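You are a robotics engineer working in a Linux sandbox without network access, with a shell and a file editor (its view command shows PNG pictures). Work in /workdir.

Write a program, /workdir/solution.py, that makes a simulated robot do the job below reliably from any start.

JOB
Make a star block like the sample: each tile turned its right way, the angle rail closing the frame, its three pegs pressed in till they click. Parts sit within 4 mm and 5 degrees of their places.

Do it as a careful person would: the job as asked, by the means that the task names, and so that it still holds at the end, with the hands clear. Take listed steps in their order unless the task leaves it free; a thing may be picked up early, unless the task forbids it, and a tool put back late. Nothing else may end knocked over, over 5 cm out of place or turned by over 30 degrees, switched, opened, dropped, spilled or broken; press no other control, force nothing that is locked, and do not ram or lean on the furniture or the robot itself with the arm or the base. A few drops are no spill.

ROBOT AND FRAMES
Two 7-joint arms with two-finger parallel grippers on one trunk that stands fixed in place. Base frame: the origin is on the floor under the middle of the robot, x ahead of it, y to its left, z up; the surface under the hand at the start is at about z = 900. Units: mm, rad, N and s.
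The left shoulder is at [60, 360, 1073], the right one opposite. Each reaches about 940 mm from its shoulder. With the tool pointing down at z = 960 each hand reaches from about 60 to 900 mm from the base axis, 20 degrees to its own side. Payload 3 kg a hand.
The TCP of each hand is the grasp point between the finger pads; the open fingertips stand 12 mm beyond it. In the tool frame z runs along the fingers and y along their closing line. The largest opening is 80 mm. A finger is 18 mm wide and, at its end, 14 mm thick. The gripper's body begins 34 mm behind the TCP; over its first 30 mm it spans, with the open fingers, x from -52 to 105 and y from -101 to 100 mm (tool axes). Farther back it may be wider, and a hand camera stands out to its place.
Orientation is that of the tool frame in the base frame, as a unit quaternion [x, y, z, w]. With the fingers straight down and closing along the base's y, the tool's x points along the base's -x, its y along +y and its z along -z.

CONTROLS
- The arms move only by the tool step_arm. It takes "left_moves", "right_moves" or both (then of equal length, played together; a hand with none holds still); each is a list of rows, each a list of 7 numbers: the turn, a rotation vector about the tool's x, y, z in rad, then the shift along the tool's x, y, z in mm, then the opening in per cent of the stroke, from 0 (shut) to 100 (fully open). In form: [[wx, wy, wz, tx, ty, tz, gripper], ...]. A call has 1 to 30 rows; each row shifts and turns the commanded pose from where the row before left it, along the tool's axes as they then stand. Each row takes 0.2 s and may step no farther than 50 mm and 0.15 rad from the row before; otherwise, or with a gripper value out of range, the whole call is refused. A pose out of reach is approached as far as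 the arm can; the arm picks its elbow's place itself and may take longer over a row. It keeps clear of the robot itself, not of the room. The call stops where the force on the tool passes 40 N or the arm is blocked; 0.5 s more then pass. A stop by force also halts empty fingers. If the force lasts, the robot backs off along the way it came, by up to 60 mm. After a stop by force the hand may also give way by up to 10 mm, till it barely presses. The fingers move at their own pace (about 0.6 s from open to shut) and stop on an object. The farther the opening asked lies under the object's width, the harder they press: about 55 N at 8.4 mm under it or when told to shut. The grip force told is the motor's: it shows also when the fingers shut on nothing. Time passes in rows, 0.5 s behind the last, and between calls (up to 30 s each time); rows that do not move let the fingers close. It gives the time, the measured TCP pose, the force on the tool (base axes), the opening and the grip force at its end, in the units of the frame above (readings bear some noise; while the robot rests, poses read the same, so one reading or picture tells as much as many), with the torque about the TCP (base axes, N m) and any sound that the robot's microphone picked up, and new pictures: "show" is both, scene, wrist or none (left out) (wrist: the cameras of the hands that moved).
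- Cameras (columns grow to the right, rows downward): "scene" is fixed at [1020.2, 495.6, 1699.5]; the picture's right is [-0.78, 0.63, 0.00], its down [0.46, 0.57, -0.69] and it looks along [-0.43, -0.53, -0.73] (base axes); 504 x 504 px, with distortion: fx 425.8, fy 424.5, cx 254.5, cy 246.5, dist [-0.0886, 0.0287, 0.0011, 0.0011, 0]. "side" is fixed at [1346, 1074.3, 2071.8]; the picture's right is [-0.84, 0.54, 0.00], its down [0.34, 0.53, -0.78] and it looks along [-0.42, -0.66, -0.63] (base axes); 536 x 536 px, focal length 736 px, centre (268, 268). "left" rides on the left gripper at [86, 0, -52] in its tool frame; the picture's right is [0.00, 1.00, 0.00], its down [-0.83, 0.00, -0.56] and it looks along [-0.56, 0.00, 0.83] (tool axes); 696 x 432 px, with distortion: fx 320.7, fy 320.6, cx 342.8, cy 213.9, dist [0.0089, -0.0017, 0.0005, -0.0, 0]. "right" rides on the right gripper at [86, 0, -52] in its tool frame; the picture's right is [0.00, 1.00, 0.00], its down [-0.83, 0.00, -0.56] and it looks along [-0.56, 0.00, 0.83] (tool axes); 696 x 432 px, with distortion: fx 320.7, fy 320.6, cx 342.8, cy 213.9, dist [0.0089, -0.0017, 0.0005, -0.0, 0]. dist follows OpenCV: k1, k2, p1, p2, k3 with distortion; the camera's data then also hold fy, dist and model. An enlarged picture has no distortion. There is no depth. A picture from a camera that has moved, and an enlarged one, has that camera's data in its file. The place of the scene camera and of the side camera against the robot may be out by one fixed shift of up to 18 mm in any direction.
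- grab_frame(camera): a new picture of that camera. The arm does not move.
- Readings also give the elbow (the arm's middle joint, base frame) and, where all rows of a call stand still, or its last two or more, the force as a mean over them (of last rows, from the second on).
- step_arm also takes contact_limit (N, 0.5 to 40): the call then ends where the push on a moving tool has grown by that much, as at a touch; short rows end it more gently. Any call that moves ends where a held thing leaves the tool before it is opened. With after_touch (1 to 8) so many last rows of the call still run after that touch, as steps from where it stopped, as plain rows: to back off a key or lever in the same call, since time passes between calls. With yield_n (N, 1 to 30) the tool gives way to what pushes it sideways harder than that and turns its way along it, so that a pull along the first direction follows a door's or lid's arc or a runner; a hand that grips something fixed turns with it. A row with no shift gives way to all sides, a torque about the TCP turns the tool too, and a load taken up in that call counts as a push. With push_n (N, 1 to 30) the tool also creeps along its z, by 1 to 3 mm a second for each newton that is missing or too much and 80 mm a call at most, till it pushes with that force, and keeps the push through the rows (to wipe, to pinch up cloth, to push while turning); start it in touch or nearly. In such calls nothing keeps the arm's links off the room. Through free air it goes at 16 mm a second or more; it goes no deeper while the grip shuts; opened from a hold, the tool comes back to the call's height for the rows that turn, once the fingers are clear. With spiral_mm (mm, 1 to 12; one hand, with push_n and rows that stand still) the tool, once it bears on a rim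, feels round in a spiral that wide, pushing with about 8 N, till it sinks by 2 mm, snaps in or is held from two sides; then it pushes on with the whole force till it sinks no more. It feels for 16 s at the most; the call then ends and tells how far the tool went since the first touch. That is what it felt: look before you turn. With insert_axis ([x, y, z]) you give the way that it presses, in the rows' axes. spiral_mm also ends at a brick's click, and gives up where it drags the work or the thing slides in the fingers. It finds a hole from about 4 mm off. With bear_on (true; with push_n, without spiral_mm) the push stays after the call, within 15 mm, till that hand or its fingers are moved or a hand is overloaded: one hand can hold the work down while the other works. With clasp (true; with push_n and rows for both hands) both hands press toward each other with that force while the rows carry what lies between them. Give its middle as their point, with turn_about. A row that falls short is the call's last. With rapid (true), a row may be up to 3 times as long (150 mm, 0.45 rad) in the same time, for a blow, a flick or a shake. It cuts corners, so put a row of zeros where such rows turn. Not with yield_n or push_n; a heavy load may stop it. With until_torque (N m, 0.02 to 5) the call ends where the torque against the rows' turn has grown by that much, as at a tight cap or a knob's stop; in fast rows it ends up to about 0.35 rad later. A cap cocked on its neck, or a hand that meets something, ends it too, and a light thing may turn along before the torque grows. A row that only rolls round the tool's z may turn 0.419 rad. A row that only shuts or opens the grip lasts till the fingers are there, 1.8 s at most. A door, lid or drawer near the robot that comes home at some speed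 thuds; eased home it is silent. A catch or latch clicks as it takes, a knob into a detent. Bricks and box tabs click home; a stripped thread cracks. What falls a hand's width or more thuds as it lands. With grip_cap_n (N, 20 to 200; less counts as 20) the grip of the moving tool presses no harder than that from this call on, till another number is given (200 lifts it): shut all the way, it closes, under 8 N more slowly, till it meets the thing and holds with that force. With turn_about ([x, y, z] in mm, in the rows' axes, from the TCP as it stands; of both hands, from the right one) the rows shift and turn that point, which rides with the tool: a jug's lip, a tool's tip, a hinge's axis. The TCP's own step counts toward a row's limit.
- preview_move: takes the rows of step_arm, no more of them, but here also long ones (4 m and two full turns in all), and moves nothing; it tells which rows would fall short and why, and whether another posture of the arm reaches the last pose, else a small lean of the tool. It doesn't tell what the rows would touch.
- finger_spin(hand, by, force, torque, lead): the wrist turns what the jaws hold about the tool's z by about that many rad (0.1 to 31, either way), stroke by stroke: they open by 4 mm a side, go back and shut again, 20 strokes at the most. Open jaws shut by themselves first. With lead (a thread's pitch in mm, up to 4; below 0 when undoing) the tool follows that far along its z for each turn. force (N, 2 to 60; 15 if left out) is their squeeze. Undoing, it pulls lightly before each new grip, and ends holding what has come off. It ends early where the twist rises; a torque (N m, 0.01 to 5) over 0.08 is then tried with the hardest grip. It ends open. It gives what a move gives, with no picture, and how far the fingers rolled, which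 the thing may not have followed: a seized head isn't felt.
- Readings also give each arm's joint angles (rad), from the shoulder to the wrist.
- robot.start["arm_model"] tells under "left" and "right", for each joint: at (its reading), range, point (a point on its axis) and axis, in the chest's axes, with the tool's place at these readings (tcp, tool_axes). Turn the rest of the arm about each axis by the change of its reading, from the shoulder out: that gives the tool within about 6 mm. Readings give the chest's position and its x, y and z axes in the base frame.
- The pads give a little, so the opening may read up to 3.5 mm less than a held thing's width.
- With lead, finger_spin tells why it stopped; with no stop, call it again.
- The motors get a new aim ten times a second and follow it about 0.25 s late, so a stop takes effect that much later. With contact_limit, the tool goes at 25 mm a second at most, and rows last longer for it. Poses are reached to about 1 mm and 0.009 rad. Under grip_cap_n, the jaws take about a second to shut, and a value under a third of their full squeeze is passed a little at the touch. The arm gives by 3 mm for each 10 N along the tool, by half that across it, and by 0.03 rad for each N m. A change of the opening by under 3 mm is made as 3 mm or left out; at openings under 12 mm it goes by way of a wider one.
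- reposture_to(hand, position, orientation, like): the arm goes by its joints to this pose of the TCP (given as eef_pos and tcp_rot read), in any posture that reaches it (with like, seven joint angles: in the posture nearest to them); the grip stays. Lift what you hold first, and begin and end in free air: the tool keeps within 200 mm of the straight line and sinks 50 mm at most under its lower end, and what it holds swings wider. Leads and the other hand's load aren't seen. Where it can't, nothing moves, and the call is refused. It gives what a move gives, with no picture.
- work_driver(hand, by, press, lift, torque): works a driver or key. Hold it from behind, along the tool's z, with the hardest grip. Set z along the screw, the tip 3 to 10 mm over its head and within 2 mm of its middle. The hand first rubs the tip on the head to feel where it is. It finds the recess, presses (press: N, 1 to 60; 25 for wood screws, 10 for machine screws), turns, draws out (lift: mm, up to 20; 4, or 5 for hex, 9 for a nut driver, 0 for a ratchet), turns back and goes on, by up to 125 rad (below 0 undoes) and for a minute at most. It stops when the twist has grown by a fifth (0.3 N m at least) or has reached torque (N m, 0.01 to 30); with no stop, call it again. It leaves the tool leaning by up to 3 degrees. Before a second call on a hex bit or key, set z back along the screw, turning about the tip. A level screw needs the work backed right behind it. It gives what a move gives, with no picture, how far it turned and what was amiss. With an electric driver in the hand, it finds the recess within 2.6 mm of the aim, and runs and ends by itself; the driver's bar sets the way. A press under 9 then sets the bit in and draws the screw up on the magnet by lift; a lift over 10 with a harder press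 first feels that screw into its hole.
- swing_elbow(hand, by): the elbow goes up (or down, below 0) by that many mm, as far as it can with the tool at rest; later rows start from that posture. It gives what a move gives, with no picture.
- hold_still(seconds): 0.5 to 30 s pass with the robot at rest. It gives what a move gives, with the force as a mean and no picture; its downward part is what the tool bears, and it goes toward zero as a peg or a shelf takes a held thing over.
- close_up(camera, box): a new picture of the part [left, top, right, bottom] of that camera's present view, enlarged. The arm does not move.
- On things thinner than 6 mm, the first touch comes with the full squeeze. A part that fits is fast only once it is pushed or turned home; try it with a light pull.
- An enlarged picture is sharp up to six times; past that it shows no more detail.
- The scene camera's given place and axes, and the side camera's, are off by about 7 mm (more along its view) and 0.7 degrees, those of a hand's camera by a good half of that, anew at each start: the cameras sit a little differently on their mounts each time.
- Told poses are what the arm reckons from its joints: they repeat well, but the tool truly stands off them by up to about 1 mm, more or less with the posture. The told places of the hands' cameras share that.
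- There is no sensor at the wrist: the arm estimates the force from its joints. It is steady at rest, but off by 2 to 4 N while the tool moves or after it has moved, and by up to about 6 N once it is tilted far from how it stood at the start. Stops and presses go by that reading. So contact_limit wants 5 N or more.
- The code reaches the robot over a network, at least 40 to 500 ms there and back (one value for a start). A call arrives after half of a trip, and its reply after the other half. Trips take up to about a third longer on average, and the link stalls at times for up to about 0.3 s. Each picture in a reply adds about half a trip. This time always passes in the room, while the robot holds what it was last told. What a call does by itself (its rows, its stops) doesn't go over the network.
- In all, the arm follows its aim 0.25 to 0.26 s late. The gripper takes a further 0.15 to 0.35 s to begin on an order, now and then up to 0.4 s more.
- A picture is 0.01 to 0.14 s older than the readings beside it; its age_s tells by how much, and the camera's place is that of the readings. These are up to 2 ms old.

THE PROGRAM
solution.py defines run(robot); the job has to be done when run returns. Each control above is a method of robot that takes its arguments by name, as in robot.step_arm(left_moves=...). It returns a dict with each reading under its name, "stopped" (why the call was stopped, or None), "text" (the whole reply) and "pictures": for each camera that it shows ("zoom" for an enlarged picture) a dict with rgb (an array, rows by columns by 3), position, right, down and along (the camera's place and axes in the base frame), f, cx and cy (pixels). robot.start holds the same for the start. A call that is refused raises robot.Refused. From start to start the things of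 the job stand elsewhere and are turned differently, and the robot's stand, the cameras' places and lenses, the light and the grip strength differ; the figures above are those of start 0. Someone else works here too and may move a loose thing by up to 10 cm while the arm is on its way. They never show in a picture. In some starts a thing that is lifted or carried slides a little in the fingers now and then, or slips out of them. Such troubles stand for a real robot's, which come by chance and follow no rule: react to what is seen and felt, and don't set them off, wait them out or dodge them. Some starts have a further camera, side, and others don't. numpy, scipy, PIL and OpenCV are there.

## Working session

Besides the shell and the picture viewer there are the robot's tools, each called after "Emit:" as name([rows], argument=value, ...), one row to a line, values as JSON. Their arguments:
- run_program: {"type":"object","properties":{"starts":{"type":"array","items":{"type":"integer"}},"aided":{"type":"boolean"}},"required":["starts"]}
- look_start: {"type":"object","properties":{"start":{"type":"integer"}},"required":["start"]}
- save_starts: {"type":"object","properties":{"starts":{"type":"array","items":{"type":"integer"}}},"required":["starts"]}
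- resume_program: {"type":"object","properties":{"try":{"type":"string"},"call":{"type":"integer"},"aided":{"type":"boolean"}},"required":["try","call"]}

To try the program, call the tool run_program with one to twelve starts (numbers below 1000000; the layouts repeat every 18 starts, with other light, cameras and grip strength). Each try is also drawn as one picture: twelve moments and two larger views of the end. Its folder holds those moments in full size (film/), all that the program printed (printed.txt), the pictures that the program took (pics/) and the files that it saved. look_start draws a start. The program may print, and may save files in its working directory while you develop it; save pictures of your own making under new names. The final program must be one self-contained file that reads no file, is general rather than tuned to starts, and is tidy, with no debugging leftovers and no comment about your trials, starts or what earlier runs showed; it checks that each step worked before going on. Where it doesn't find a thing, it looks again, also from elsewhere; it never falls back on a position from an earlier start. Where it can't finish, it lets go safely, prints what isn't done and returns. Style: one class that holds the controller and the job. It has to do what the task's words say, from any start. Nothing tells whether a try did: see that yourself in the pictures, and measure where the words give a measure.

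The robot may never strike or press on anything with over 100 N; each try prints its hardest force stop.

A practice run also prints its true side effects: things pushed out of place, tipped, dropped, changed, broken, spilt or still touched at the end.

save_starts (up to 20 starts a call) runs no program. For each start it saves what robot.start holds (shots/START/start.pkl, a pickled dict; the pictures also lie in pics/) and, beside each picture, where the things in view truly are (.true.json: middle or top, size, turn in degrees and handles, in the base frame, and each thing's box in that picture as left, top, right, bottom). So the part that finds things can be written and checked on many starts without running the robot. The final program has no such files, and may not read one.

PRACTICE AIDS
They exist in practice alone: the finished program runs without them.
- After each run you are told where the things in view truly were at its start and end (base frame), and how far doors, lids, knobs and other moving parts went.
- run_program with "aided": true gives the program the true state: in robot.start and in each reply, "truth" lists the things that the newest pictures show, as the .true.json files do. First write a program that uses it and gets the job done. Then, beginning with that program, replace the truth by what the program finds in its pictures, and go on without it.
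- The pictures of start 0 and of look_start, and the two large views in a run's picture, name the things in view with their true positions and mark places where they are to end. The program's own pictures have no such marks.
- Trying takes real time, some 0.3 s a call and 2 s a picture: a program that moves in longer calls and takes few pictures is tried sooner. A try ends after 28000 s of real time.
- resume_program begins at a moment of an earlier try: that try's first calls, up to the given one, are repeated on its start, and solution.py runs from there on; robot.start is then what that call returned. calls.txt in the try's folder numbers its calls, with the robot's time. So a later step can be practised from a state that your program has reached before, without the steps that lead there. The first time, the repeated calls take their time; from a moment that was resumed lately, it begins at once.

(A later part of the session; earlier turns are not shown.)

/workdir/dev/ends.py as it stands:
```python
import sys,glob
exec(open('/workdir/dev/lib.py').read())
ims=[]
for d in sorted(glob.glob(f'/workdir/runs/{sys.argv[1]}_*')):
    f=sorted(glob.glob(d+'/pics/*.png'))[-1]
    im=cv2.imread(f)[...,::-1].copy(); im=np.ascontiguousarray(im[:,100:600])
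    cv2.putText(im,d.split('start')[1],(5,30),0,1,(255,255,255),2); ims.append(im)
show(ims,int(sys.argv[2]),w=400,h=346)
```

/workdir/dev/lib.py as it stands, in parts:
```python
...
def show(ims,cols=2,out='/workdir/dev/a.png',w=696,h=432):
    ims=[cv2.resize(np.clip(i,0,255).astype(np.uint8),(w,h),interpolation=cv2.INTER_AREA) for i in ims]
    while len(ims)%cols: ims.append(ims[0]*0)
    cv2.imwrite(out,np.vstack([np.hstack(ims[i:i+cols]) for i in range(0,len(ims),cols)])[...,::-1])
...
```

View /workdir/dev/a.png

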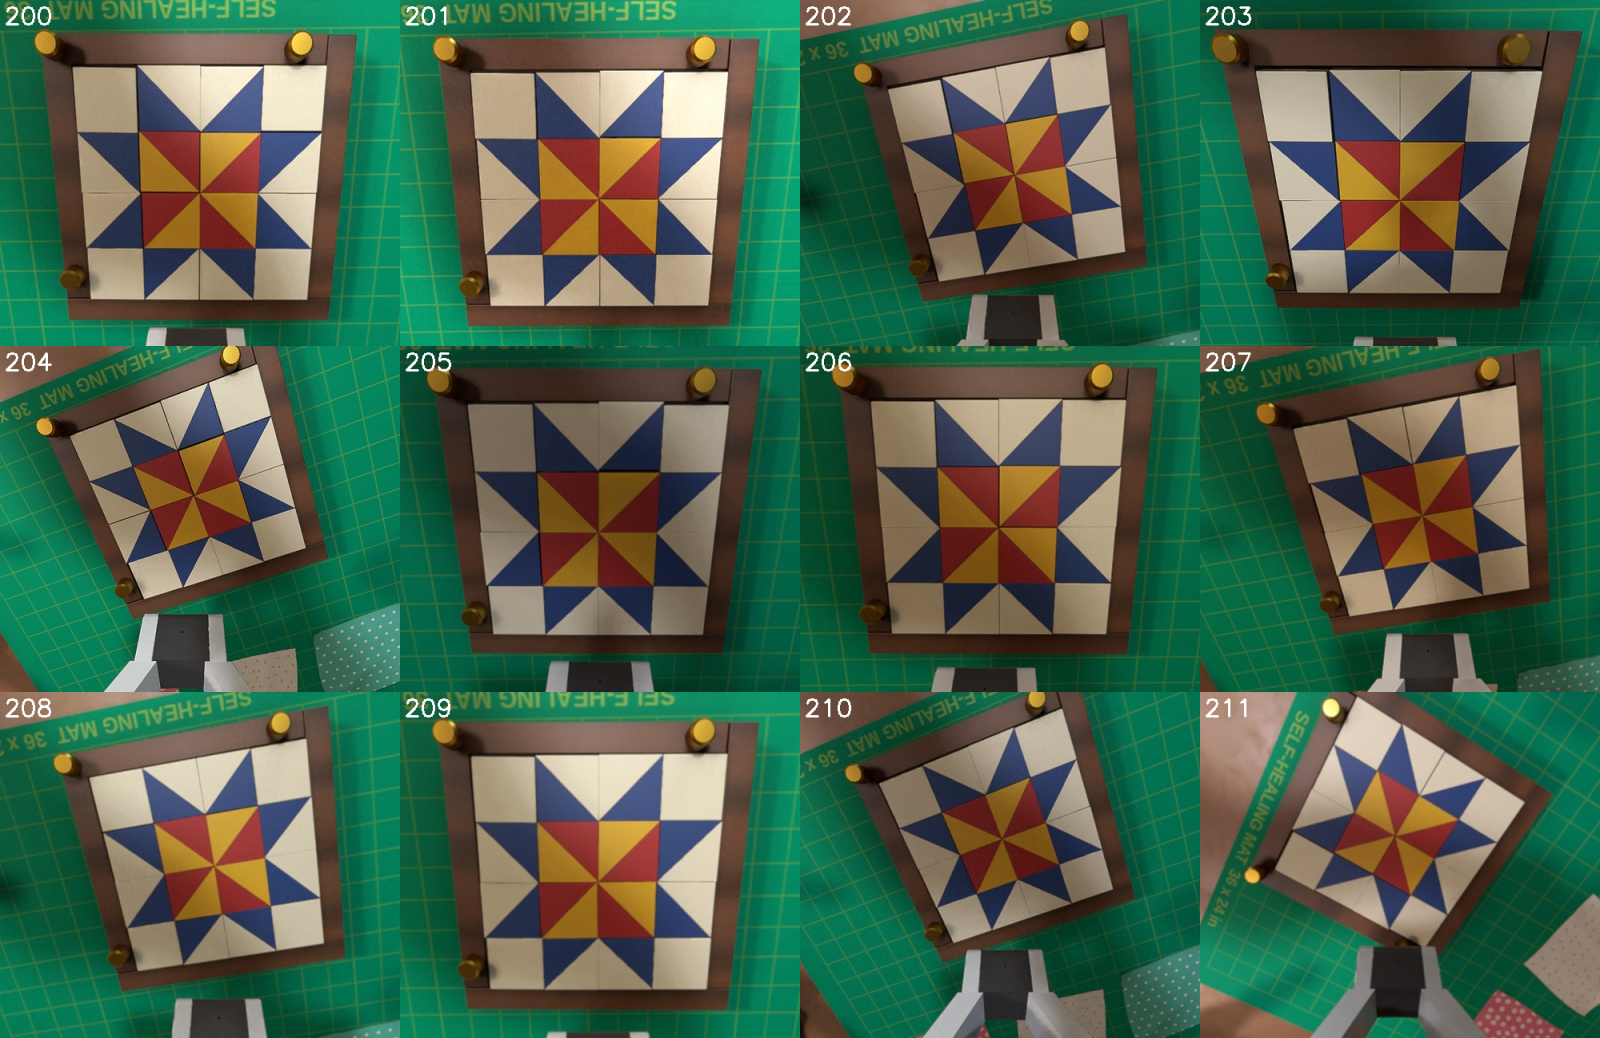

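Emit:
run_program(starts=[212,213,214,215,216,217])

```text
start 212: the program ran to its end; ended at 920 s after 453 calls; force stops 0; side effects: none; picture: runs/033_start212/film.png
truly, at the start (base frame, mm): tile board middle [715.0, -175.0, 917.0], turned -90.0 degrees; plain tile middle [519.0, -437.0, 908.0], turned -105.0 degrees; triangle tile middle [507.0, -121.0, 908.0], turned 128.0 degrees; triangle tile middle [844.0, 5.0, 911.0], turned 4.0 degrees; plain tile middle [529.0, 45.0, 908.0], turned -173.0 degrees; triangle tile middle [844.0, -396.0, 911.0], turned -90.0 degrees; triangle tile middle [696.0, 5.0, 911.0], turned 2.0 degrees; triangle tile middle [770.0, 5.0, 911.0], turned 91.0 degrees; triangle tile middle [521.0, -18.0, 908.0], turned -98.0 degrees; triangle tile middle [505.0, -191.0, 908.0], turned 0.0 degrees; triangle tile middle [622.0, -396.0, 911.0], turned -178.0 degrees; triangle tile middle [507.0, -348.0, 908.0], turned -81.0 degrees; triangle tile middle [526.0, 123.0, 908.0], turned -176.0 degrees; plain tile middle [696.0, -396.0, 911.0], turned 175.0 degrees; triangle tile middle [507.0, -270.0, 908.0], turned -179.0 degrees; triangle tile middle [770.0, -396.0, 911.0], turned -180.0 degrees
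truly, at the end (base frame, mm): tile board middle [716.0, -175.0, 917.0], turned -90.0 degrees; plain tile middle [655.0, -236.0, 925.0], turned -90.0 degrees; triangle tile middle [777.0, -154.0, 925.0], turned 90.0 degrees; triangle tile middle [655.0, -194.0, 925.0], turned -90.0 degrees; plain tile middle [656.0, -114.0, 925.0], turned 180.0 degrees; triangle tile middle [655.0, -154.0, 925.0], turned 0.0 degrees; triangle tile middle [696.0, -154.0, 925.0], turned 0.0 degrees; triangle tile middle [695.0, -194.0, 925.0], turned 90.0 degrees; triangle tile middle [736.0, -114.0, 925.0], turned -90.0 degrees; triangle tile middle [736.0, -234.0, 925.0], turned 0.0 degrees; triangle tile middle [736.0, -194.0, 925.0], turned 180.0 degrees; triangle tile middle [736.0, -154.0, 925.0], turned -90.0 degrees; triangle tile middle [696.0, -234.0, 925.0], turned 90.0 degrees; plain tile middle [777.0, -234.0, 925.0], turned 180.0 degrees; triangle tile middle [696.0, -114.0, 925.0], turned 180.0 degrees; triangle tile middle [777.0, -194.0, 925.0], turned -180.0 degrees
Done: the tiles are laid like the sample, the rail closes the frame and the pegs are home.

start 213: the program ran to its end; ended at 771 s after 470 calls; force stops 0; side effects: none; picture: runs/033_start213/film.png
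truly, at the start (base frame, mm): tile board middle [665.0, -275.0, 917.0], turned -90.0 degrees; plain tile middle [469.0, -499.0, 908.0], turned -100.0 degrees; triangle tile middle [470.0, -209.0, 908.0], turned 79.0 degrees; triangle tile middle [794.0, -95.0, 911.0], turned 4.0 degrees; plain tile middle [460.0, -80.0, 908.0], turned 174.0 degrees; triangle tile middle [794.0, -496.0, 911.0], turned -90.0 degrees; triangle tile middle [646.0, -95.0, 911.0], turned 2.0 degrees; triangle tile middle [720.0, -95.0, 911.0], turned 91.0 degrees; triangle tile middle [480.0, -145.0, 908.0], turned -91.0 degrees; triangle tile middle [466.0, -275.0, 908.0], turned -26.0 degrees; triangle tile middle [572.0, -496.0, 911.0], turned -178.0 degrees; triangle tile middle [488.0, -439.0, 908.0], turned -93.0 degrees; triangle tile middle [459.0, 9.0, 908.0], turned -160.0 degrees; plain tile middle [646.0, -496.0, 911.0], turned 175.0 degrees; triangle tile middle [474.0, -372.0, 908.0], turned -170.0 degrees; triangle tile middle [720.0, -496.0, 911.0], turned -180.0 degrees
truly, at the end (base frame, mm): tile board middle [666.0, -274.0, 917.0], turned -90.0 degrees; plain tile middle [607.0, -334.0, 925.0], turned -90.0 degrees; triangle tile middle [727.0, -253.0, 925.0], turned 90.0 degrees; triangle tile middle [687.0, -335.0, 925.0], turned 0.0 degrees; plain tile middle [606.0, -213.0, 925.0], turned 180.0 degrees; triangle tile middle [687.0, -213.0, 925.0], turned -90.0 degrees; triangle tile middle [646.0, -253.0, 925.0], turned 0.0 degrees; triangle tile middle [647.0, -294.0, 925.0], turned 90.0 degrees; triangle tile middle [606.0, -293.0, 925.0], turned -90.0 degrees; triangle tile middle [606.0, -253.0, 925.0], turned 0.0 degrees; triangle tile middle [687.0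, -294.0, 925.0], turned -180.0 degrees; triangle tile middle [687.0, -253.0, 925.0], turned -90.0 degrees; triangle tile middle [647.0, -335.0, 925.0], turned 90.0 degrees; plain tile middle [727.0, -333.0, 925.0], turned 180.0 degrees; triangle tile middle [646.0, -213.0, 925.0], turned 180.0 degrees; triangle tile middle [727.0, -293.0, 925.0], turned 180.0 degrees
Done: the tiles are laid like the sample, the rail closes the frame and the pegs are home.

start 214: the program ran to its end; ended at 835 s after 488 calls; force stops 0; side effects: none; picture: runs/033_start214/film.png
truly, at the start (base frame, mm): tile board middle [765.0, -225.0, 917.0], turned -90.0 degrees; plain tile middle [559.0, -478.0, 908.0], turned -107.0 degrees; triangle tile middle [562.0, -171.0, 908.0], turned 103.0 degrees; triangle tile middle [894.0, -45.0, 911.0], turned 4.0 degrees; plain tile middle [556.0, -28.0, 908.0], turned -173.0 degrees; triangle tile middle [894.0, -446.0, 911.0], turned -90.0 degrees; triangle tile middle [746.0, -45.0, 911.0], turned 2.0 degrees; triangle tile middle [820.0, -45.0, 911.0], turned 91.0 degrees; triangle tile middle [563.0, -97.0, 908.0], turned -90.0 degrees; triangle tile middle [550.0, -253.0, 908.0], turned -4.0 degrees; triangle tile middle [672.0, -446.0, 911.0], turned -178.0 degrees; triangle tile middle [552.0, -382.0, 908.0], turned -87.0 degrees; triangle tile middle [571.0, 68.0, 908.0], turned 175.0 degrees; plain tile middle [746.0, -446.0, 911.0], turned 175.0 degrees; triangle tile middle [554.0, -318.0, 908.0], turned -166.0 degrees; triangle tile middle [820.0, -446.0, 911.0], turned -180.0 degrees
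truly, at the end (base frame, mm): tile board middle [765.0, -225.0, 917.0], turned -90.0 degrees; plain tile middle [706.0, -284.0, 925.0], turned -90.0 degrees; triangle tile middle [826.0, -204.0, 925.0], turned 90.0 degrees; triangle tile middle [705.0, -204.0, 925.0], turned 0.0 degrees; plain tile middle [706.0, -164.0, 925.0], turned 180.0 degrees; triangle tile middle [705.0, -244.0, 925.0], turned -90.0 degrees; triangle tile middle [746.0, -204.0, 925.0], turned 0.0 degrees; triangle tile middle [746.0, -244.0, 925.0], turned 91.0 degrees; triangle tile middle [786.0, -164.0, 925.0], turned -90.0 degrees; triangle tile middle [786.0, -286.0, 925.0], turned 0.0 degrees; triangle tile middle [786.0, -245.0, 925.0], turned -180.0 degrees; triangle tile middle [786.0, -204.0, 925.0], turned -90.0 degrees; triangle tile middle [746.0, -164.0, 925.0], turned -180.0 degrees; plain tile middle [826.0, -284.0, 925.0], turned 180.0 degrees; triangle tile middle [746.0, -284.0, 925.0], turned 90.0 degrees; triangle tile middle [826.0, -244.0, 925.0], turned -180.0 degrees
Done: the tiles are laid like the sample, the rail closes the frame and the pegs are home.

start 215: the program ran to its end; ended at 807 s after 470 calls; force stops 0; side effects: none; picture: runs/033_start215/film.png
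truly, at the start (base frame, mm): tile board middle [765.0, -225.0, 917.0], turned -90.0 degrees; plain tile middle [574.0, -495.0, 908.0], turned -77.0 degrees; triangle tile middle [569.0, -163.0, 908.0], turned 106.0 degrees; triangle tile middle [894.0, -45.0, 911.0], turned 4.0 degrees; plain tile middle [558.0, -8.0, 908.0], turned -170.0 degrees; triangle tile middle [894.0, -446.0, 911.0], turned -90.0 degrees; triangle tile middle [746.0, -45.0, 911.0], turned 2.0 degrees; triangle tile middle [820.0, -45.0, 911.0], turned 91.0 degrees; triangle tile middle [571.0, -92.0, 908.0], turned -115.0 degrees; triangle tile middle [571.0, -246.0, 908.0], turned -29.0 degrees; triangle tile middle [672.0, -446.0, 911.0], turned -178.0 degrees; triangle tile middle [580.0, -423.0, 908.0], turned -101.0 degrees; triangle tile middle [573.0, 54.0, 908.0], turned -178.0 degrees; plain tile middle [746.0, -446.0, 911.0], turned 175.0 degrees; triangle tile middle [567.0, -339.0, 908.0], turned 167.0 degrees; triangle tile middle [820.0, -446.0, 911.0], turned -180.0 degrees
truly, at the end (base frame, mm): tile board middle [766.0, -225.0, 917.0], turned -90.0 degrees; plain tile middle [707.0, -284.0, 925.0], turned -90.0 degrees; triangle tile middle [827.0, -204.0, 925.0], turned 90.0 degrees; triangle tile middle [706.0, -204.0, 925.0], turned 0.0 degrees; plain tile middle [707.0, -164.0, 925.0], turned -180.0 degrees; triangle tile middle [706.0, -244.0, 925.0], turned -90.0 degrees; triangle tile middle [747.0, -204.0, 925.0], turned 0.0 degrees; triangle tile middle [747.0, -245.0, 925.0], turned 91.0 degrees; triangle tile middle [787.0, -164.0, 925.0], turned -90.0 degrees; triangle tile middle [787.0, -285.0, 925.0], turned 0.0 degrees; triangle tile middle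 [787.0, -244.0, 925.0], turned -180.0 degrees; triangle tile middle [787.0, -204.0, 925.0], turned -90.0 degrees; triangle tile middle [747.0, -164.0, 925.0], turned -180.0 degrees; plain tile middle [827.0, -284.0, 925.0], turned -180.0 degrees; triangle tile middle [747.0, -285.0, 925.0], turned 90.0 degrees; triangle tile middle [827.0, -244.0, 925.0], turned -180.0 degrees
Done: the tiles are laid like the sample, the rail closes the frame and the pegs are home.

start 216: the program ran to its end; ended at 976 s after 500 calls; force stops 0; side effects: none; picture: runs/033_start216/film.png
truly, at the start (base frame, mm): tile board middle [765.0, -175.0, 917.0], turned -90.0 degrees; plain tile middle [557.0, -440.0, 908.0], turned -61.0 degrees; triangle tile middle [562.0, -108.0, 908.0], turned 87.0 degrees; triangle tile middle [894.0, 5.0, 911.0], turned 4.0 degrees; plain tile middle [574.0, 38.0, 908.0], turned 177.0 degrees; triangle tile middle [894.0, -396.0, 911.0], turned -90.0 degrees; triangle tile middle [746.0, 5.0, 911.0], turned 2.0 degrees; triangle tile middle [820.0, 5.0, 911.0], turned 91.0 degrees; triangle tile middle [581.0, -25.0, 908.0], turned -71.0 degrees; triangle tile middle [564.0, -174.0, 908.0], turned 15.0 degrees; triangle tile middle [672.0, -396.0, 911.0], turned -178.0 degrees; triangle tile middle [569.0, -341.0, 908.0], turned -99.0 degrees; triangle tile middle [580.0, 107.0, 908.0], turned -174.0 degrees; plain tile middle [746.0, -396.0, 911.0], turned 175.0 degrees; triangle tile middle [584.0, -240.0, 908.0], turned -167.0 degrees; triangle tile middle [820.0, -396.0, 911.0], turned -180.0 degrees
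truly, at the end (base frame, mm): tile board middle [766.0, -175.0, 917.0], turned -90.0 degrees; plain tile middle [705.0, -114.0, 925.0], turned 0.0 degrees; triangle tile middle [826.0, -154.0, 925.0], turned 90.0 degrees; triangle tile middle [705.0, -155.0, 925.0], turned 1.0 degrees; plain tile middle [827.0, -234.0, 925.0], turned -180.0 degrees; triangle tile middle [705.0, -195.0, 925.0], turned -89.0 degrees; triangle tile middle [745.0, -154.0, 925.0], turned 0.0 degrees; triangle tile middle [746.0, -195.0, 925.0], turned 90.0 degrees; triangle tile middle [785.0, -114.0, 925.0], turned -90.0 degrees; triangle tile middle [787.0, -234.0, 925.0], turned 0.0 degrees; triangle tile middle [786.0, -194.0, 925.0], turned -180.0 degrees; triangle tile middle [786.0, -154.0, 925.0], turned -90.0 degrees; triangle tile middle [745.0, -114.0, 925.0], turned -180.0 degrees; plain tile middle [707.0, -235.0, 925.0], turned 180.0 degrees; triangle tile middle [747.0, -235.0, 925.0], turned 90.0 degrees; triangle tile middle [827.0, -194.0, 925.0], turned -179.0 degrees
Done: the tiles are laid like the sample, the rail closes the frame and the pegs are home.

start 217: the program ran to its end; ended at 805 s after 460 calls; force stops 0; side effects: none; picture: runs/033_start217/film.png
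truly, at the start (base frame, mm): tile board middle [665.0, -125.0, 917.0], turned -90.0 degrees; plain tile middle [465.0, -372.0, 908.0], turned -88.0 degrees; triangle tile middle [459.0, -56.0, 908.0], turned 96.0 degrees; triangle tile middle [794.0, 55.0, 911.0], turned 4.0 degrees; plain tile middle [482.0, 70.0, 908.0], turned 174.0 degrees; triangle tile middle [794.0, -346.0, 911.0], turned -90.0 degrees; triangle tile middle [646.0, 55.0, 911.0], turned 2.0 degrees; triangle tile middle [720.0, 55.0, 911.0], turned 91.0 degrees; triangle tile middle [486.0, 12.0, 908.0], turned -90.0 degrees; triangle tile middle [466.0, -127.0, 908.0], turned 0.0 degrees; triangle tile middle [572.0, -346.0, 911.0], turned -178.0 degrees; triangle tile middle [471.0, -305.0, 908.0], turned -83.0 degrees; triangle tile middle [468.0, 195.0, 908.0], turned -165.0 degrees; plain tile middle [646.0, -346.0, 911.0], turned 175.0 degrees; triangle tile middle [457.0, -195.0, 908.0], turned 172.0 degrees; triangle tile middle [720.0, -346.0, 911.0], turned -180.0 degrees
truly, at the end (base frame, mm): tile board middle [666.0, -125.0, 917.0], turned -90.0 degrees; plain tile middle [727.0, -184.0, 925.0], turned -90.0 degrees; triangle tile middle [726.0, -104.0, 925.0], turned 90.0 degrees; triangle tile middle [605.0, -144.0, 925.0], turned -90.0 degrees; plain tile middle [606.0, -64.0, 925.0], turned -180.0 degrees; triangle tile middle [647.0, -185.0, 925.0], turned 90.0 degrees; triangle tile middle [646.0, -104.0, 925.0], turned 0.0 degrees; triangle tile middle [646.0, -144.0, 925.0], turned 90.0 degrees; triangle tile middle [686.0, -64.0, 925.0], turned -90.0 degrees; triangle tile middle [687.0, -185.0, 925.0], turned 0.0 degrees; triangle tile middle [686.0, -144.0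, 925.0], turned -180.0 degrees; triangle tile middle [686.0, -104.0, 925.0], turned -90.0 degrees; triangle tile middle [646.0, -64.0, 925.0], turned -180.0 degrees; plain tile middle [607.0, -185.0, 925.0], turned -90.0 degrees; triangle tile middle [726.0, -144.0, 925.0], turned -180.0 degrees; triangle tile middle [606.0, -104.0, 925.0], turned 0.0 degrees
Done: the tiles are laid like the sample, the rail closes the frame and the pegs are home.
```

```bash
cd /workdir && cat > dev/seq.py <<'EOF'
import sys,glob,os
for d in sorted(glob.glob('/workdir/runs/03[2-9]_*')):
    calls=[l.split()[-1] for l in open(d+'/calls.txt')]
    s=''; n=0
    for c in calls:
        if c=='step_arm': n+=1
        elif c in('grab_frame','close_up'):
            s+=(str(n) if n>2 else '')+{'grab_frame':'G','close_up':'z'}[c]; n=0
    print(os.path.basename(d)[-3:], s[s.index('G3G')-4:] if 'G3G' in s else s)
EOF
python3 dev/seq.py | cut -c1-330
```

```text
200 GzzzzGzzzzz3GGGGGG5G9zG5G9z5zG5G9zG5G9zG5G9z5zG5G9zG5G9zG5G9zG5G9zG5G9z5zG5G9zG5G9zG5G9zG5G9zG5G9zG5G9zzG5G5z5z5z5zzz8z6z4zzz8z9z4zz8z6z5z
201 GzzzzGzzzzz3GGGGGGG5G9z5zG5G9z5zG5G9zG5G9zG5G9zG5G9zG5G10zG5G9zG5G9zG5G9zGGGGGGG5G9z5zG5G9z5zG5G9z5zG5G9zG5G9zG5G9z5zzG5G5z5z5z5zzz8z6z4zzz6zzzz6zzzzzz8z6z4zz8z6z4z
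202 GzzzzGzzzzz3GGG5G9z5zG5G9z5zG5G9zG5G9z5zG5G9zG5G9zG5G9zG5G9z5zG5G10z5zG5G9z5zG5G9zG5G9zG5G9z5zG5G9zG5G9zG5G9zzG5G5z5z5z5zzz8z6z4zzz8z6z4zz8z6z5z
203 GGzzzzGzzzzz3GGGGGGG5G9z5zG5G9zG5G9zG5G9zG5G9zG5G9z5zG5G10zG5G9zG5G10zG5G9zG5G10zG6G10zG5G10zG12G5G9zG11G5G9zG5G9zzGGzG5G5z5z5zzz8z6z4zzz8z6z5zz8z6z5z
204 GzzzzGzzzzz3GGGGGGG5G9zG5G9zG5G9zG5G9zG5G9zzGG5G9zG5G9zG5G9zG5G9zG5G10z5zG5G9zG5G9zG5G9z5zG5G9z5zG5G9zG5G9zzG5G5z5z5z5zzz8z6z4zzz8z6z4zz8z6z4z
205 GzzzzGzzzzz3GGGGGGG5G9z5zG5G9zG5G9zG5G9zG6zzG5G9zG5G9zG5G10zG5G9zG5G9zG5G9zG5G9zG5G9z5zG5G9zG5G9zG5G9zG5G9zzG5G5z5z5zzz8z6z4zzz8z6z4zz8z6z5z
206 GzzzzGzzzzz3GGGGGGG5G9zG5G9zG5G9zG5G9zG5G9zG5G9zG5G9zG7zzG5G9zG5G9z5zG5G9z5zG5G9zG5G9zG5G9z5zG5G9zG5G9zG5G10zzG5G5z5z5zzz8z6z4zzz8z6z4zz8z6z4z
207 GzzzzGzzzzz3GGGGGGG5G9z5zG5G9zG6zzG5G9zG5G9zG5G9zG5G9zG5G9zG5G9zG5G9zG5G9zG5G9zG5G9z5zG5G9zG5G9z5zG5G9zG5G9zzG5G5z5z6z5z5zzz8z6z4zzz8z6z4zz8z6z5z
208 GzzzzGzzzzz3GGGGGGG5G9zG5G9zG5G9zG5G9zG5G9zG5G9zG5G9zG5G9zG5G9z5zG5G9z5zG5G9zG5G9z5zG5G9zG5G9zG5G9zG5G9z5zzG5G5z5z5zzz8z6z4zzz8z7z4zz8z6z5z
209 GzzzzGzzzzz3GGGGGGG5G9zG5G9zG5G9zG5G9zG5G9zG5G9zG5G9zG5G9zG5G9z5zG5G9zG5G9zG5G9zG5G9zG5G9zG5G9zG5G10zzG5G5z5z5z5zzz8z6z4zzz8z6z4zz8z6z4z
210 GzzzzGzzzzz3GGGGGGG5G9zG5G9z5zG5G9zG5G9zG5G9zG5G9zG5G9zG5G9zG5G9zG5G9zG5G9zG5G9zG5G9zG5G9z5zG5G10zG5G9zzG5G5z5z5zzz8z6z4zzz8z6z4zz8z6z4z
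211 GzzzzGzzzzz3GGGGGGG5G9zG5G9zG5G9zG5G9zG5G10zG5G9zG5G10zG5G10zG5G10zG5G9zG5G9zG5G9z5zG5G9zGG5G10zG12G5G9zG5G10zzG5G5z5z5zzz8z6z4zzz8z6z4zz8z6z5z
212 GzzzzGzzzzz3GGGGGGG5G9z5zG5G9zG5G9zG5G9zG5G9zG5G9zG5G9zG5G9zG5G9zG5G9zG5G9zG5G9z5zG5G9zG5G9zG5G9zG5G9zzG5G5z6z5z5z5zzz8z6z4zzz8z6z4zz8z6z4z
213 GzzzzGzzzzz3GGG5G9z5zG5G9zG5G9zG5G9zG5G9zG5G9zG5G9zG5G9zG5G9z5zG5G9zG5G9zG7zzG5G9zG5G9zG5G9zG5G9z5zG5G10z5zzG5G5z5z5z5z5zzz8z6z4zzz8z6z4zz8z6z4z
214 GzzzzGzzzzz3GGGGGGG5G9zG5G9zG5G9zG5G9zG5G9z5zG5G9zG5G9zG5G9zG5G9zG5G9z5zG5G9z5zG5G9zG5G9z5zG5G9zG11G5G9z5zG5G9zzG6zGzG5G5z5z5z5zzz8z6z4zzz8z6z4zz8z6z4z
215 GzzzzGzzzzz3GGGGGG5G9z5zG5G9zG5G9zG5G9zG5G9z5zG5G9zG5G9zG5G9zG5G9z5zG5G9zG5G9zG5G9zG5G9z5zG5G9zG12G5G9zG5G9zzG5G5z5z5z5zzz8z6z4zzz8z6z4zz8z6z4z
216 GzzzzGzzzzz3GGGGGGG5G9z5z5zG5G9zG5G9zG5G9zG5G10zG5G9zzG5G10zG5G9zG5G10z5zG5G9z5zG5G9zG5G9zG5G9z5zG5G10zG11G5G9z5zG5G9zzG5G5z5z5z5z5zzz8z6z4zzz8z6z4zz8z6z5z
217 GzzzzGzzzzz3GGGGGGG5G9zG5G9zG5G9zG5G9zG5G9zG5G9zG5G9zG5G9zG5G9z5zG5G9zG5G9zG5G9zG5G9zG5G9zG5G10zG5G9z5zzG5G5z5z5zzz8z6z4zzz8z6z4zz8zzzzz8z6z5z
```

```bash
cd /workdir; python3 dev/ends.py 033 3; cp dev/a.png dev/b.png; ls runs/032_start205/pics | sed -n '1,12p' | tr '\n' ' '
cat > dev/t74.py <<'EOF'
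exec(open('/workdir/dev/lib.py').read())
def seq(d):
    out=[];n=0
    for l in open(d+'/calls.txt'):
        c=l.split()[-1]
        if c=='step_arm': n+=1
        elif c in('grab_frame','close_up'): out.append((str(n) if n>2 else '')+{'grab_frame':'G','close_up':'z'}[c]); n=0
    return out
ims=[]
for s,pat,offs in ((205,['G','6z'],(0,1)),(206,['G','7z'],(0,1)),(207,['G','6z'],(0,1)),(213,['G','7z'],(0,1)),(214,['G','6z'],(0,2)),(203,['z','z','G','G','z'],(2,3)),(204,['z','z','G','G','5G'],(2,3)),(201,['z','z','6z','z'],(1,2,5,6,8,10)),(217,['8z','z','z'],(0,1,2,4))):
    d=glob.glob(f'/workdir/runs/03[23]_start{s}')[0]; q=seq(d)
    files=[f for f in sorted(glob.glob(d+'/pics/*.png')) if not os.path.basename(f).startswith('000')][-len(q):]
    i=next(i for i in range(18,len(q)) if q[i:i+len(pat)]==pat)
    for o in offs:
        im=cv2.imread(files[i+o])[...,::-1].copy(); cv2.putText(im,f'{s} p{i+o}',(5,40),0,1.4,(255,255,255),3); ims.append(im)
show(ims,4,w=464,h=288)
EOF
python3 dev/t74.py
```

```text
000_left.json 000_left.png 000_right.json 000_right.png 000_scene.json 000_scene.png 000_side.json 000_side.png 004_right.json 004_right.png 006_zoom.json 006_zoom.png Traceback (most recent call last):
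  File "/workdir/dev/t74.py", line 13, in <module>
    i=next(i for i in range(18,len(q)) if q[i:i+len(pat)]==pat)
StopIteration
```

View /workdir/dev/a.png

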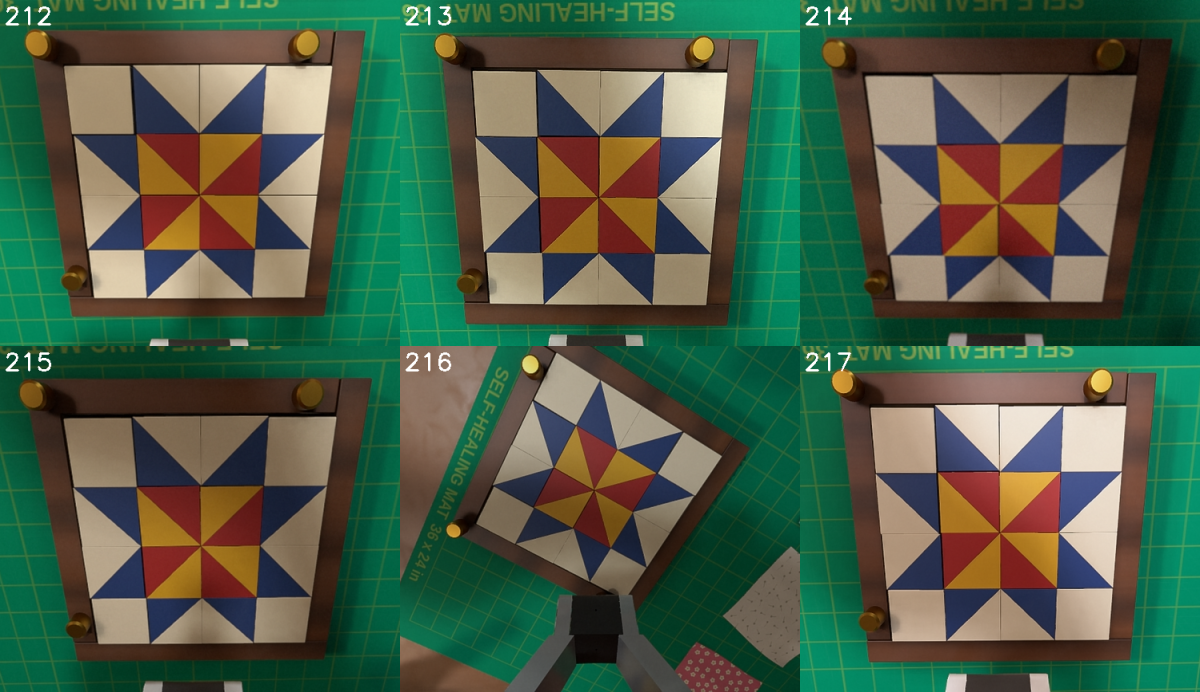

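View /workdir/dev/b.png

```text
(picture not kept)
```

```bash
cd /workdir && sed -i "s/(203,\['z','z','G','G','z'\],(2,3)),(204,\['z','z','G','G','5G'\],(2,3)),(201,\['z','z','6z','z'\],(1,2,5,6,8,10))/(203,['9z','z','G','G','z'],(2,3)),(204,['9z','z','G','G','5G'],(2,3)),(201,['z','z','6z','z'],(1,2,5,6,8,10))/" dev/t74.py && python3 dev/t74.py; ls runs/033_start216/film | tr '\n' ' '; python3 - <<'EOF'
import cv2,glob,numpy as np
ims=[]
for d in ('032_start211','033_start216'):
    fs=sorted(glob.glob(f'/workdir/runs/{d}/pics/*.png'))
    im=cv2.imread(fs[-2]); ims.append(cv2.resize(im,(696,432)))
    f=sorted(glob.glob(f'/workdir/runs/{d}/film/*'))
    f=[x for x in f if 'scene' in x] or f
    im=cv2.imread(f[-1]); print(f[-1],im.shape)
    ims.append(cv2.resize(im[180:370,70:376],(696,432),interpolation=cv2.INTER_CUBIC))
cv2.imwrite('/workdir/dev/b.png',np.vstack([np.hstack(ims[:2]),np.hstack(ims[2:])]))
EOF
```

```text
00_0s.png 01_44s.png 02_71s.png 03_113s.png 04_167s.png 05_235s.png 06_297s.png 07_413s.png 08_577s.png 09_758s.png 10_842s.png 11_976s.png /workdir/runs/032_start211/film/11_829s.png (400, 640, 3)
/workdir/runs/033_start216/film/11_976s.png (400, 640, 3)
```

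View /workdir/dev/a.png

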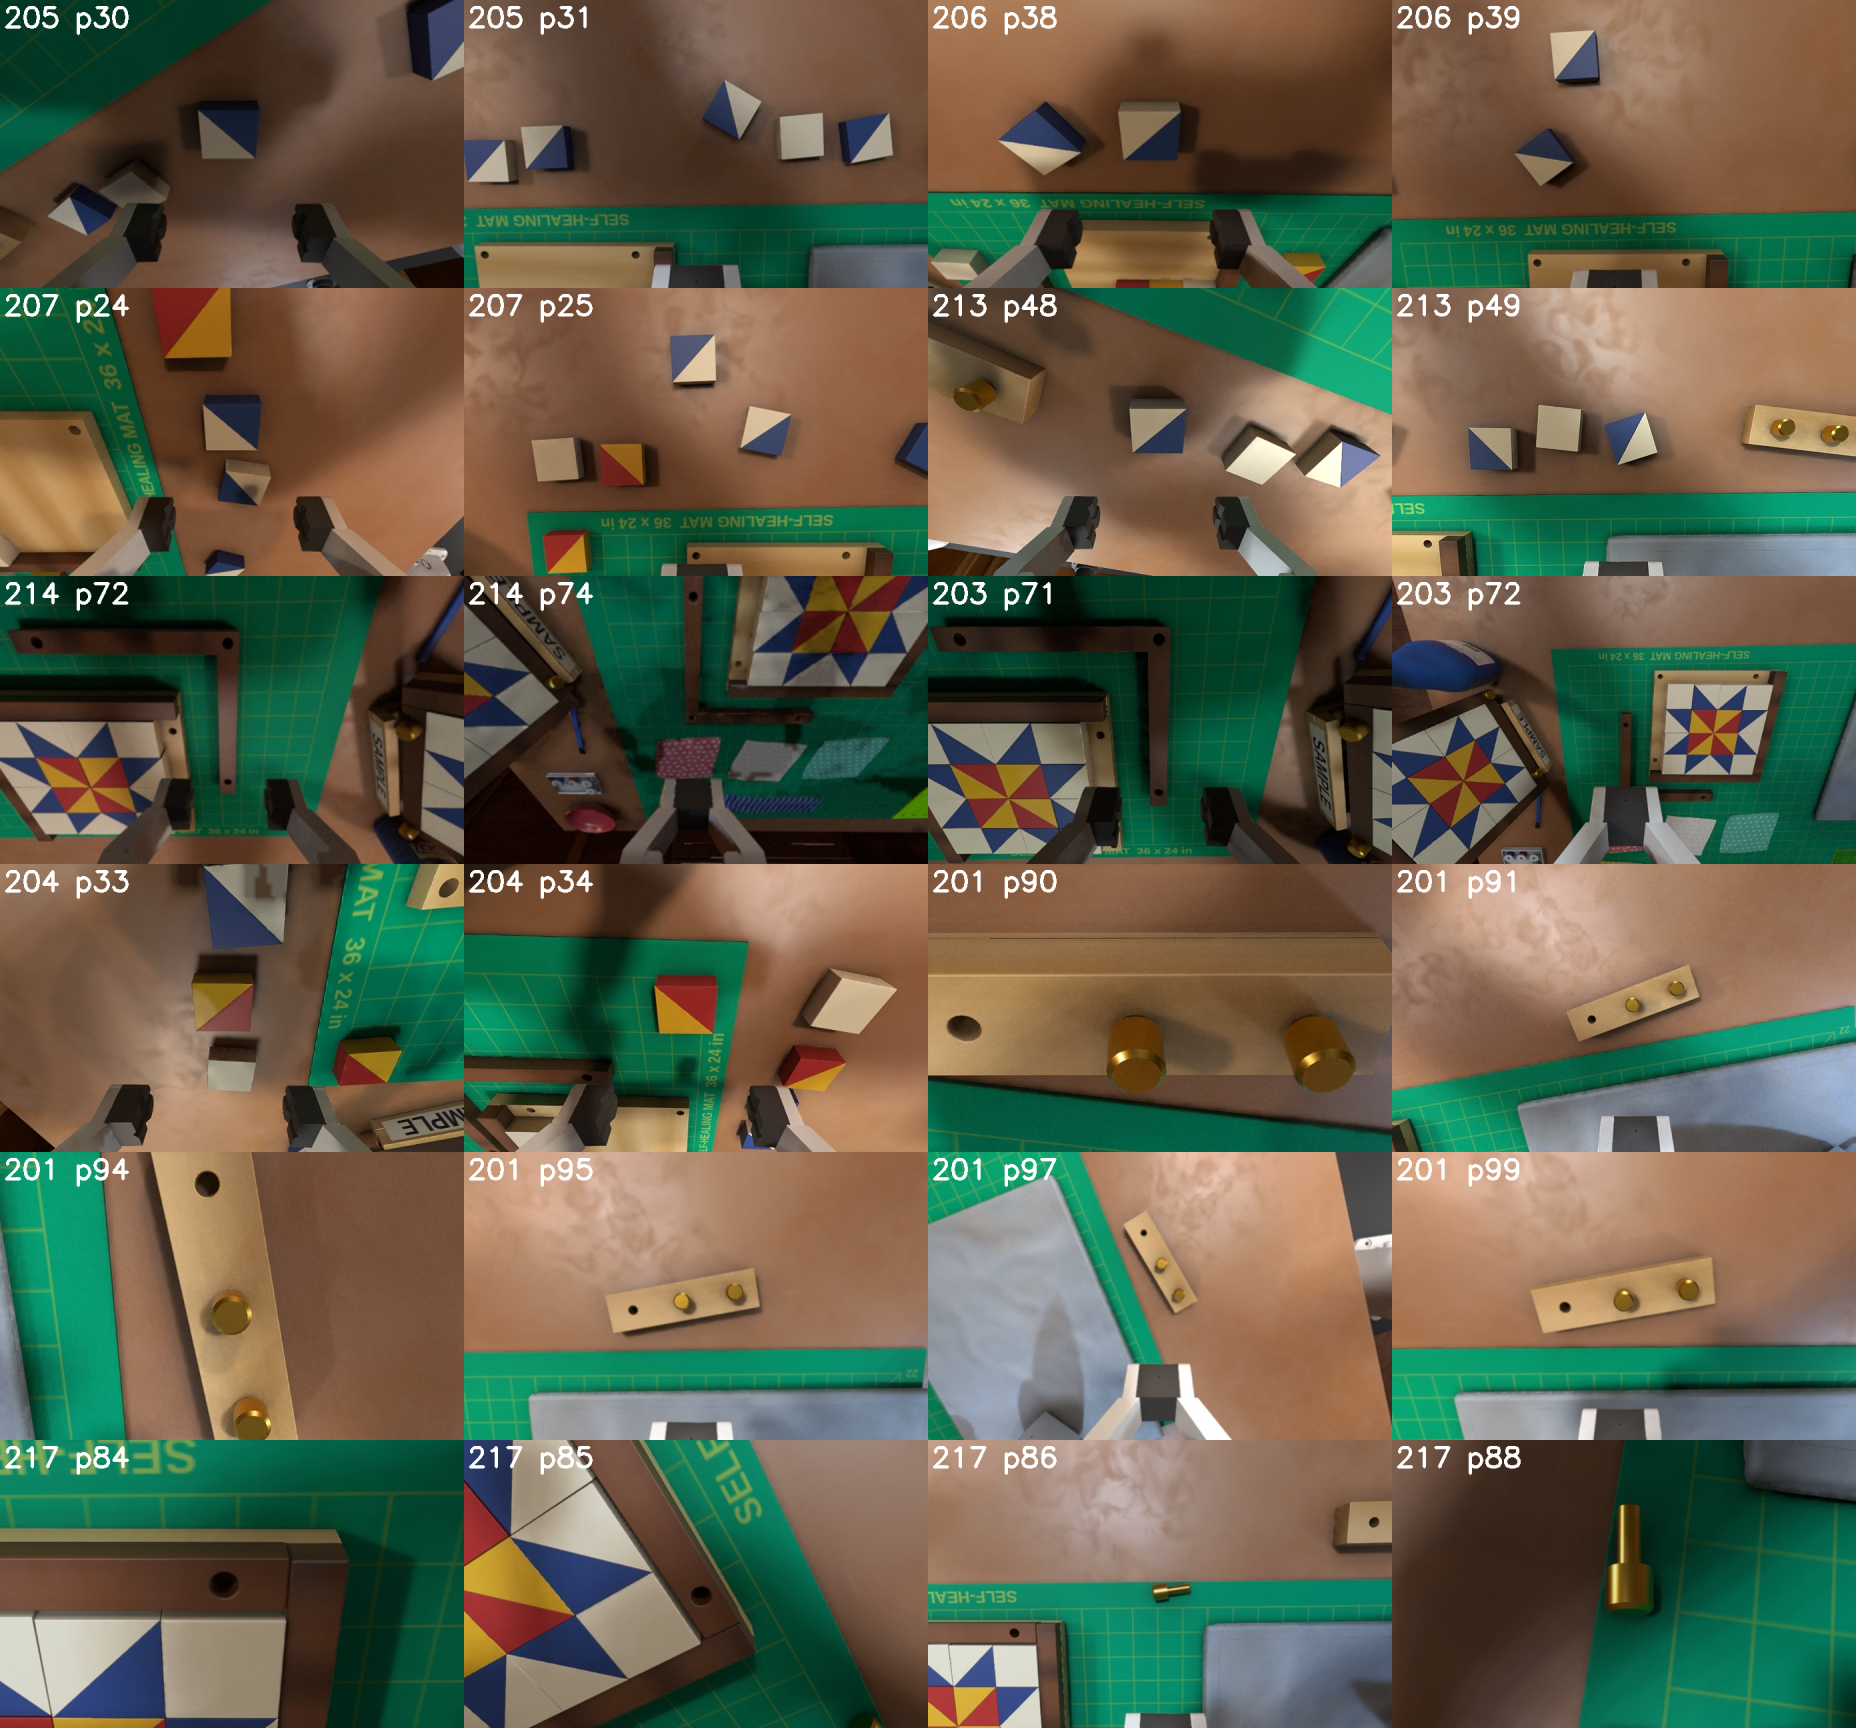

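View /workdir/dev/b.png

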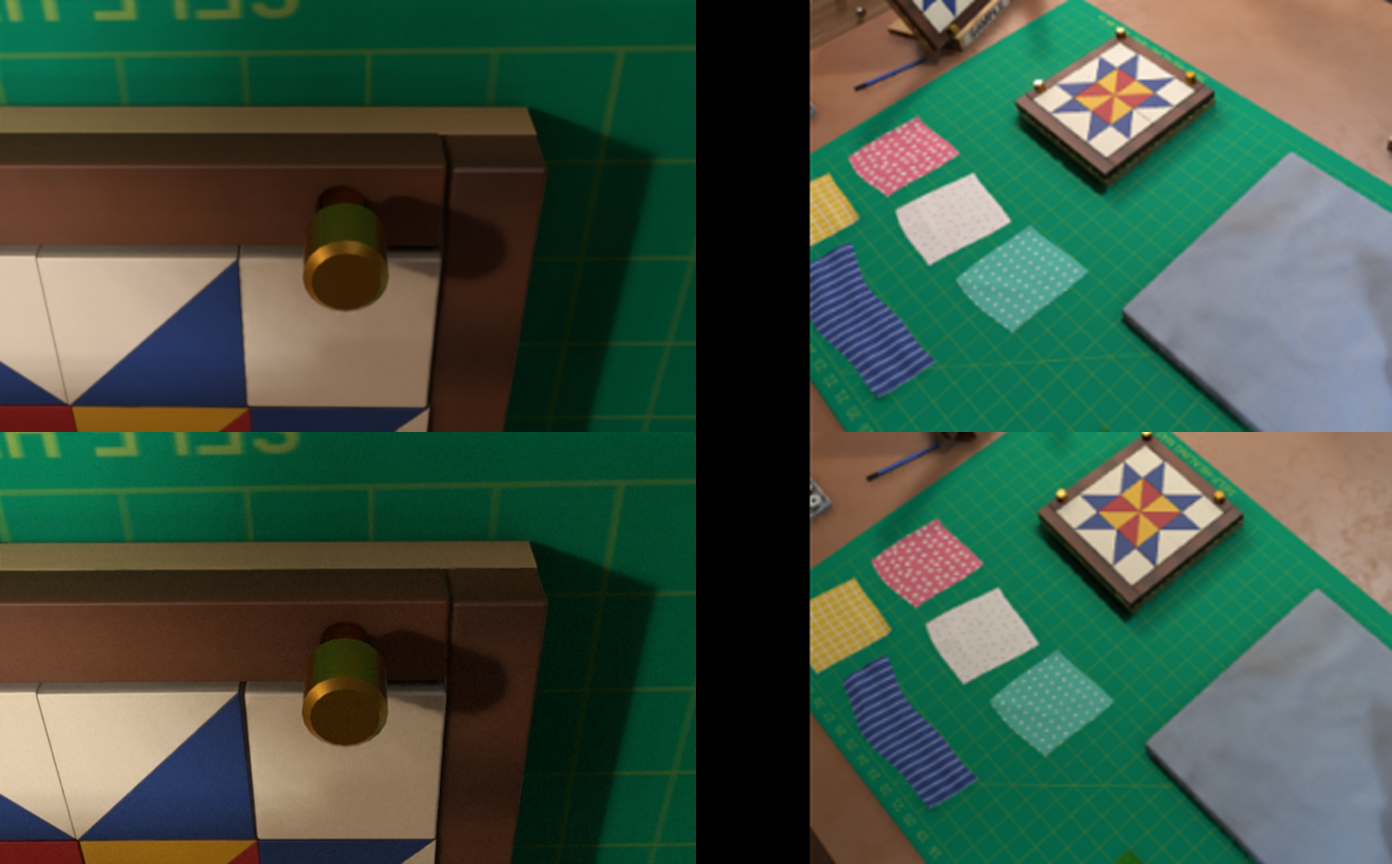

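```bash
cd /workdir && cmp solution.py runs/033_start217/solution.py && cmp solution.py runs/032_start200/solution.py && echo "same as validated"; grep -nE "DBG|pickle|open\(|truth|imwrite|traceback|DROP" solution.py; grep -n "^class \|^def run\|print(" solution.py; python3 -m py_compile solution.py && wc -l solution.py
```

```text
same as validated
872:class StarBlock:
1982:            print("Done: the tiles are laid like the sample, the rail closes the frame and the pegs are home.")
1984:            print(f"Not done: {trouble}. {len(self.laid)} of 16 tiles are laid, {len(self.pinned)} of 3 pegs are in.")
1989:def run(robot):
1990 solution.py
```

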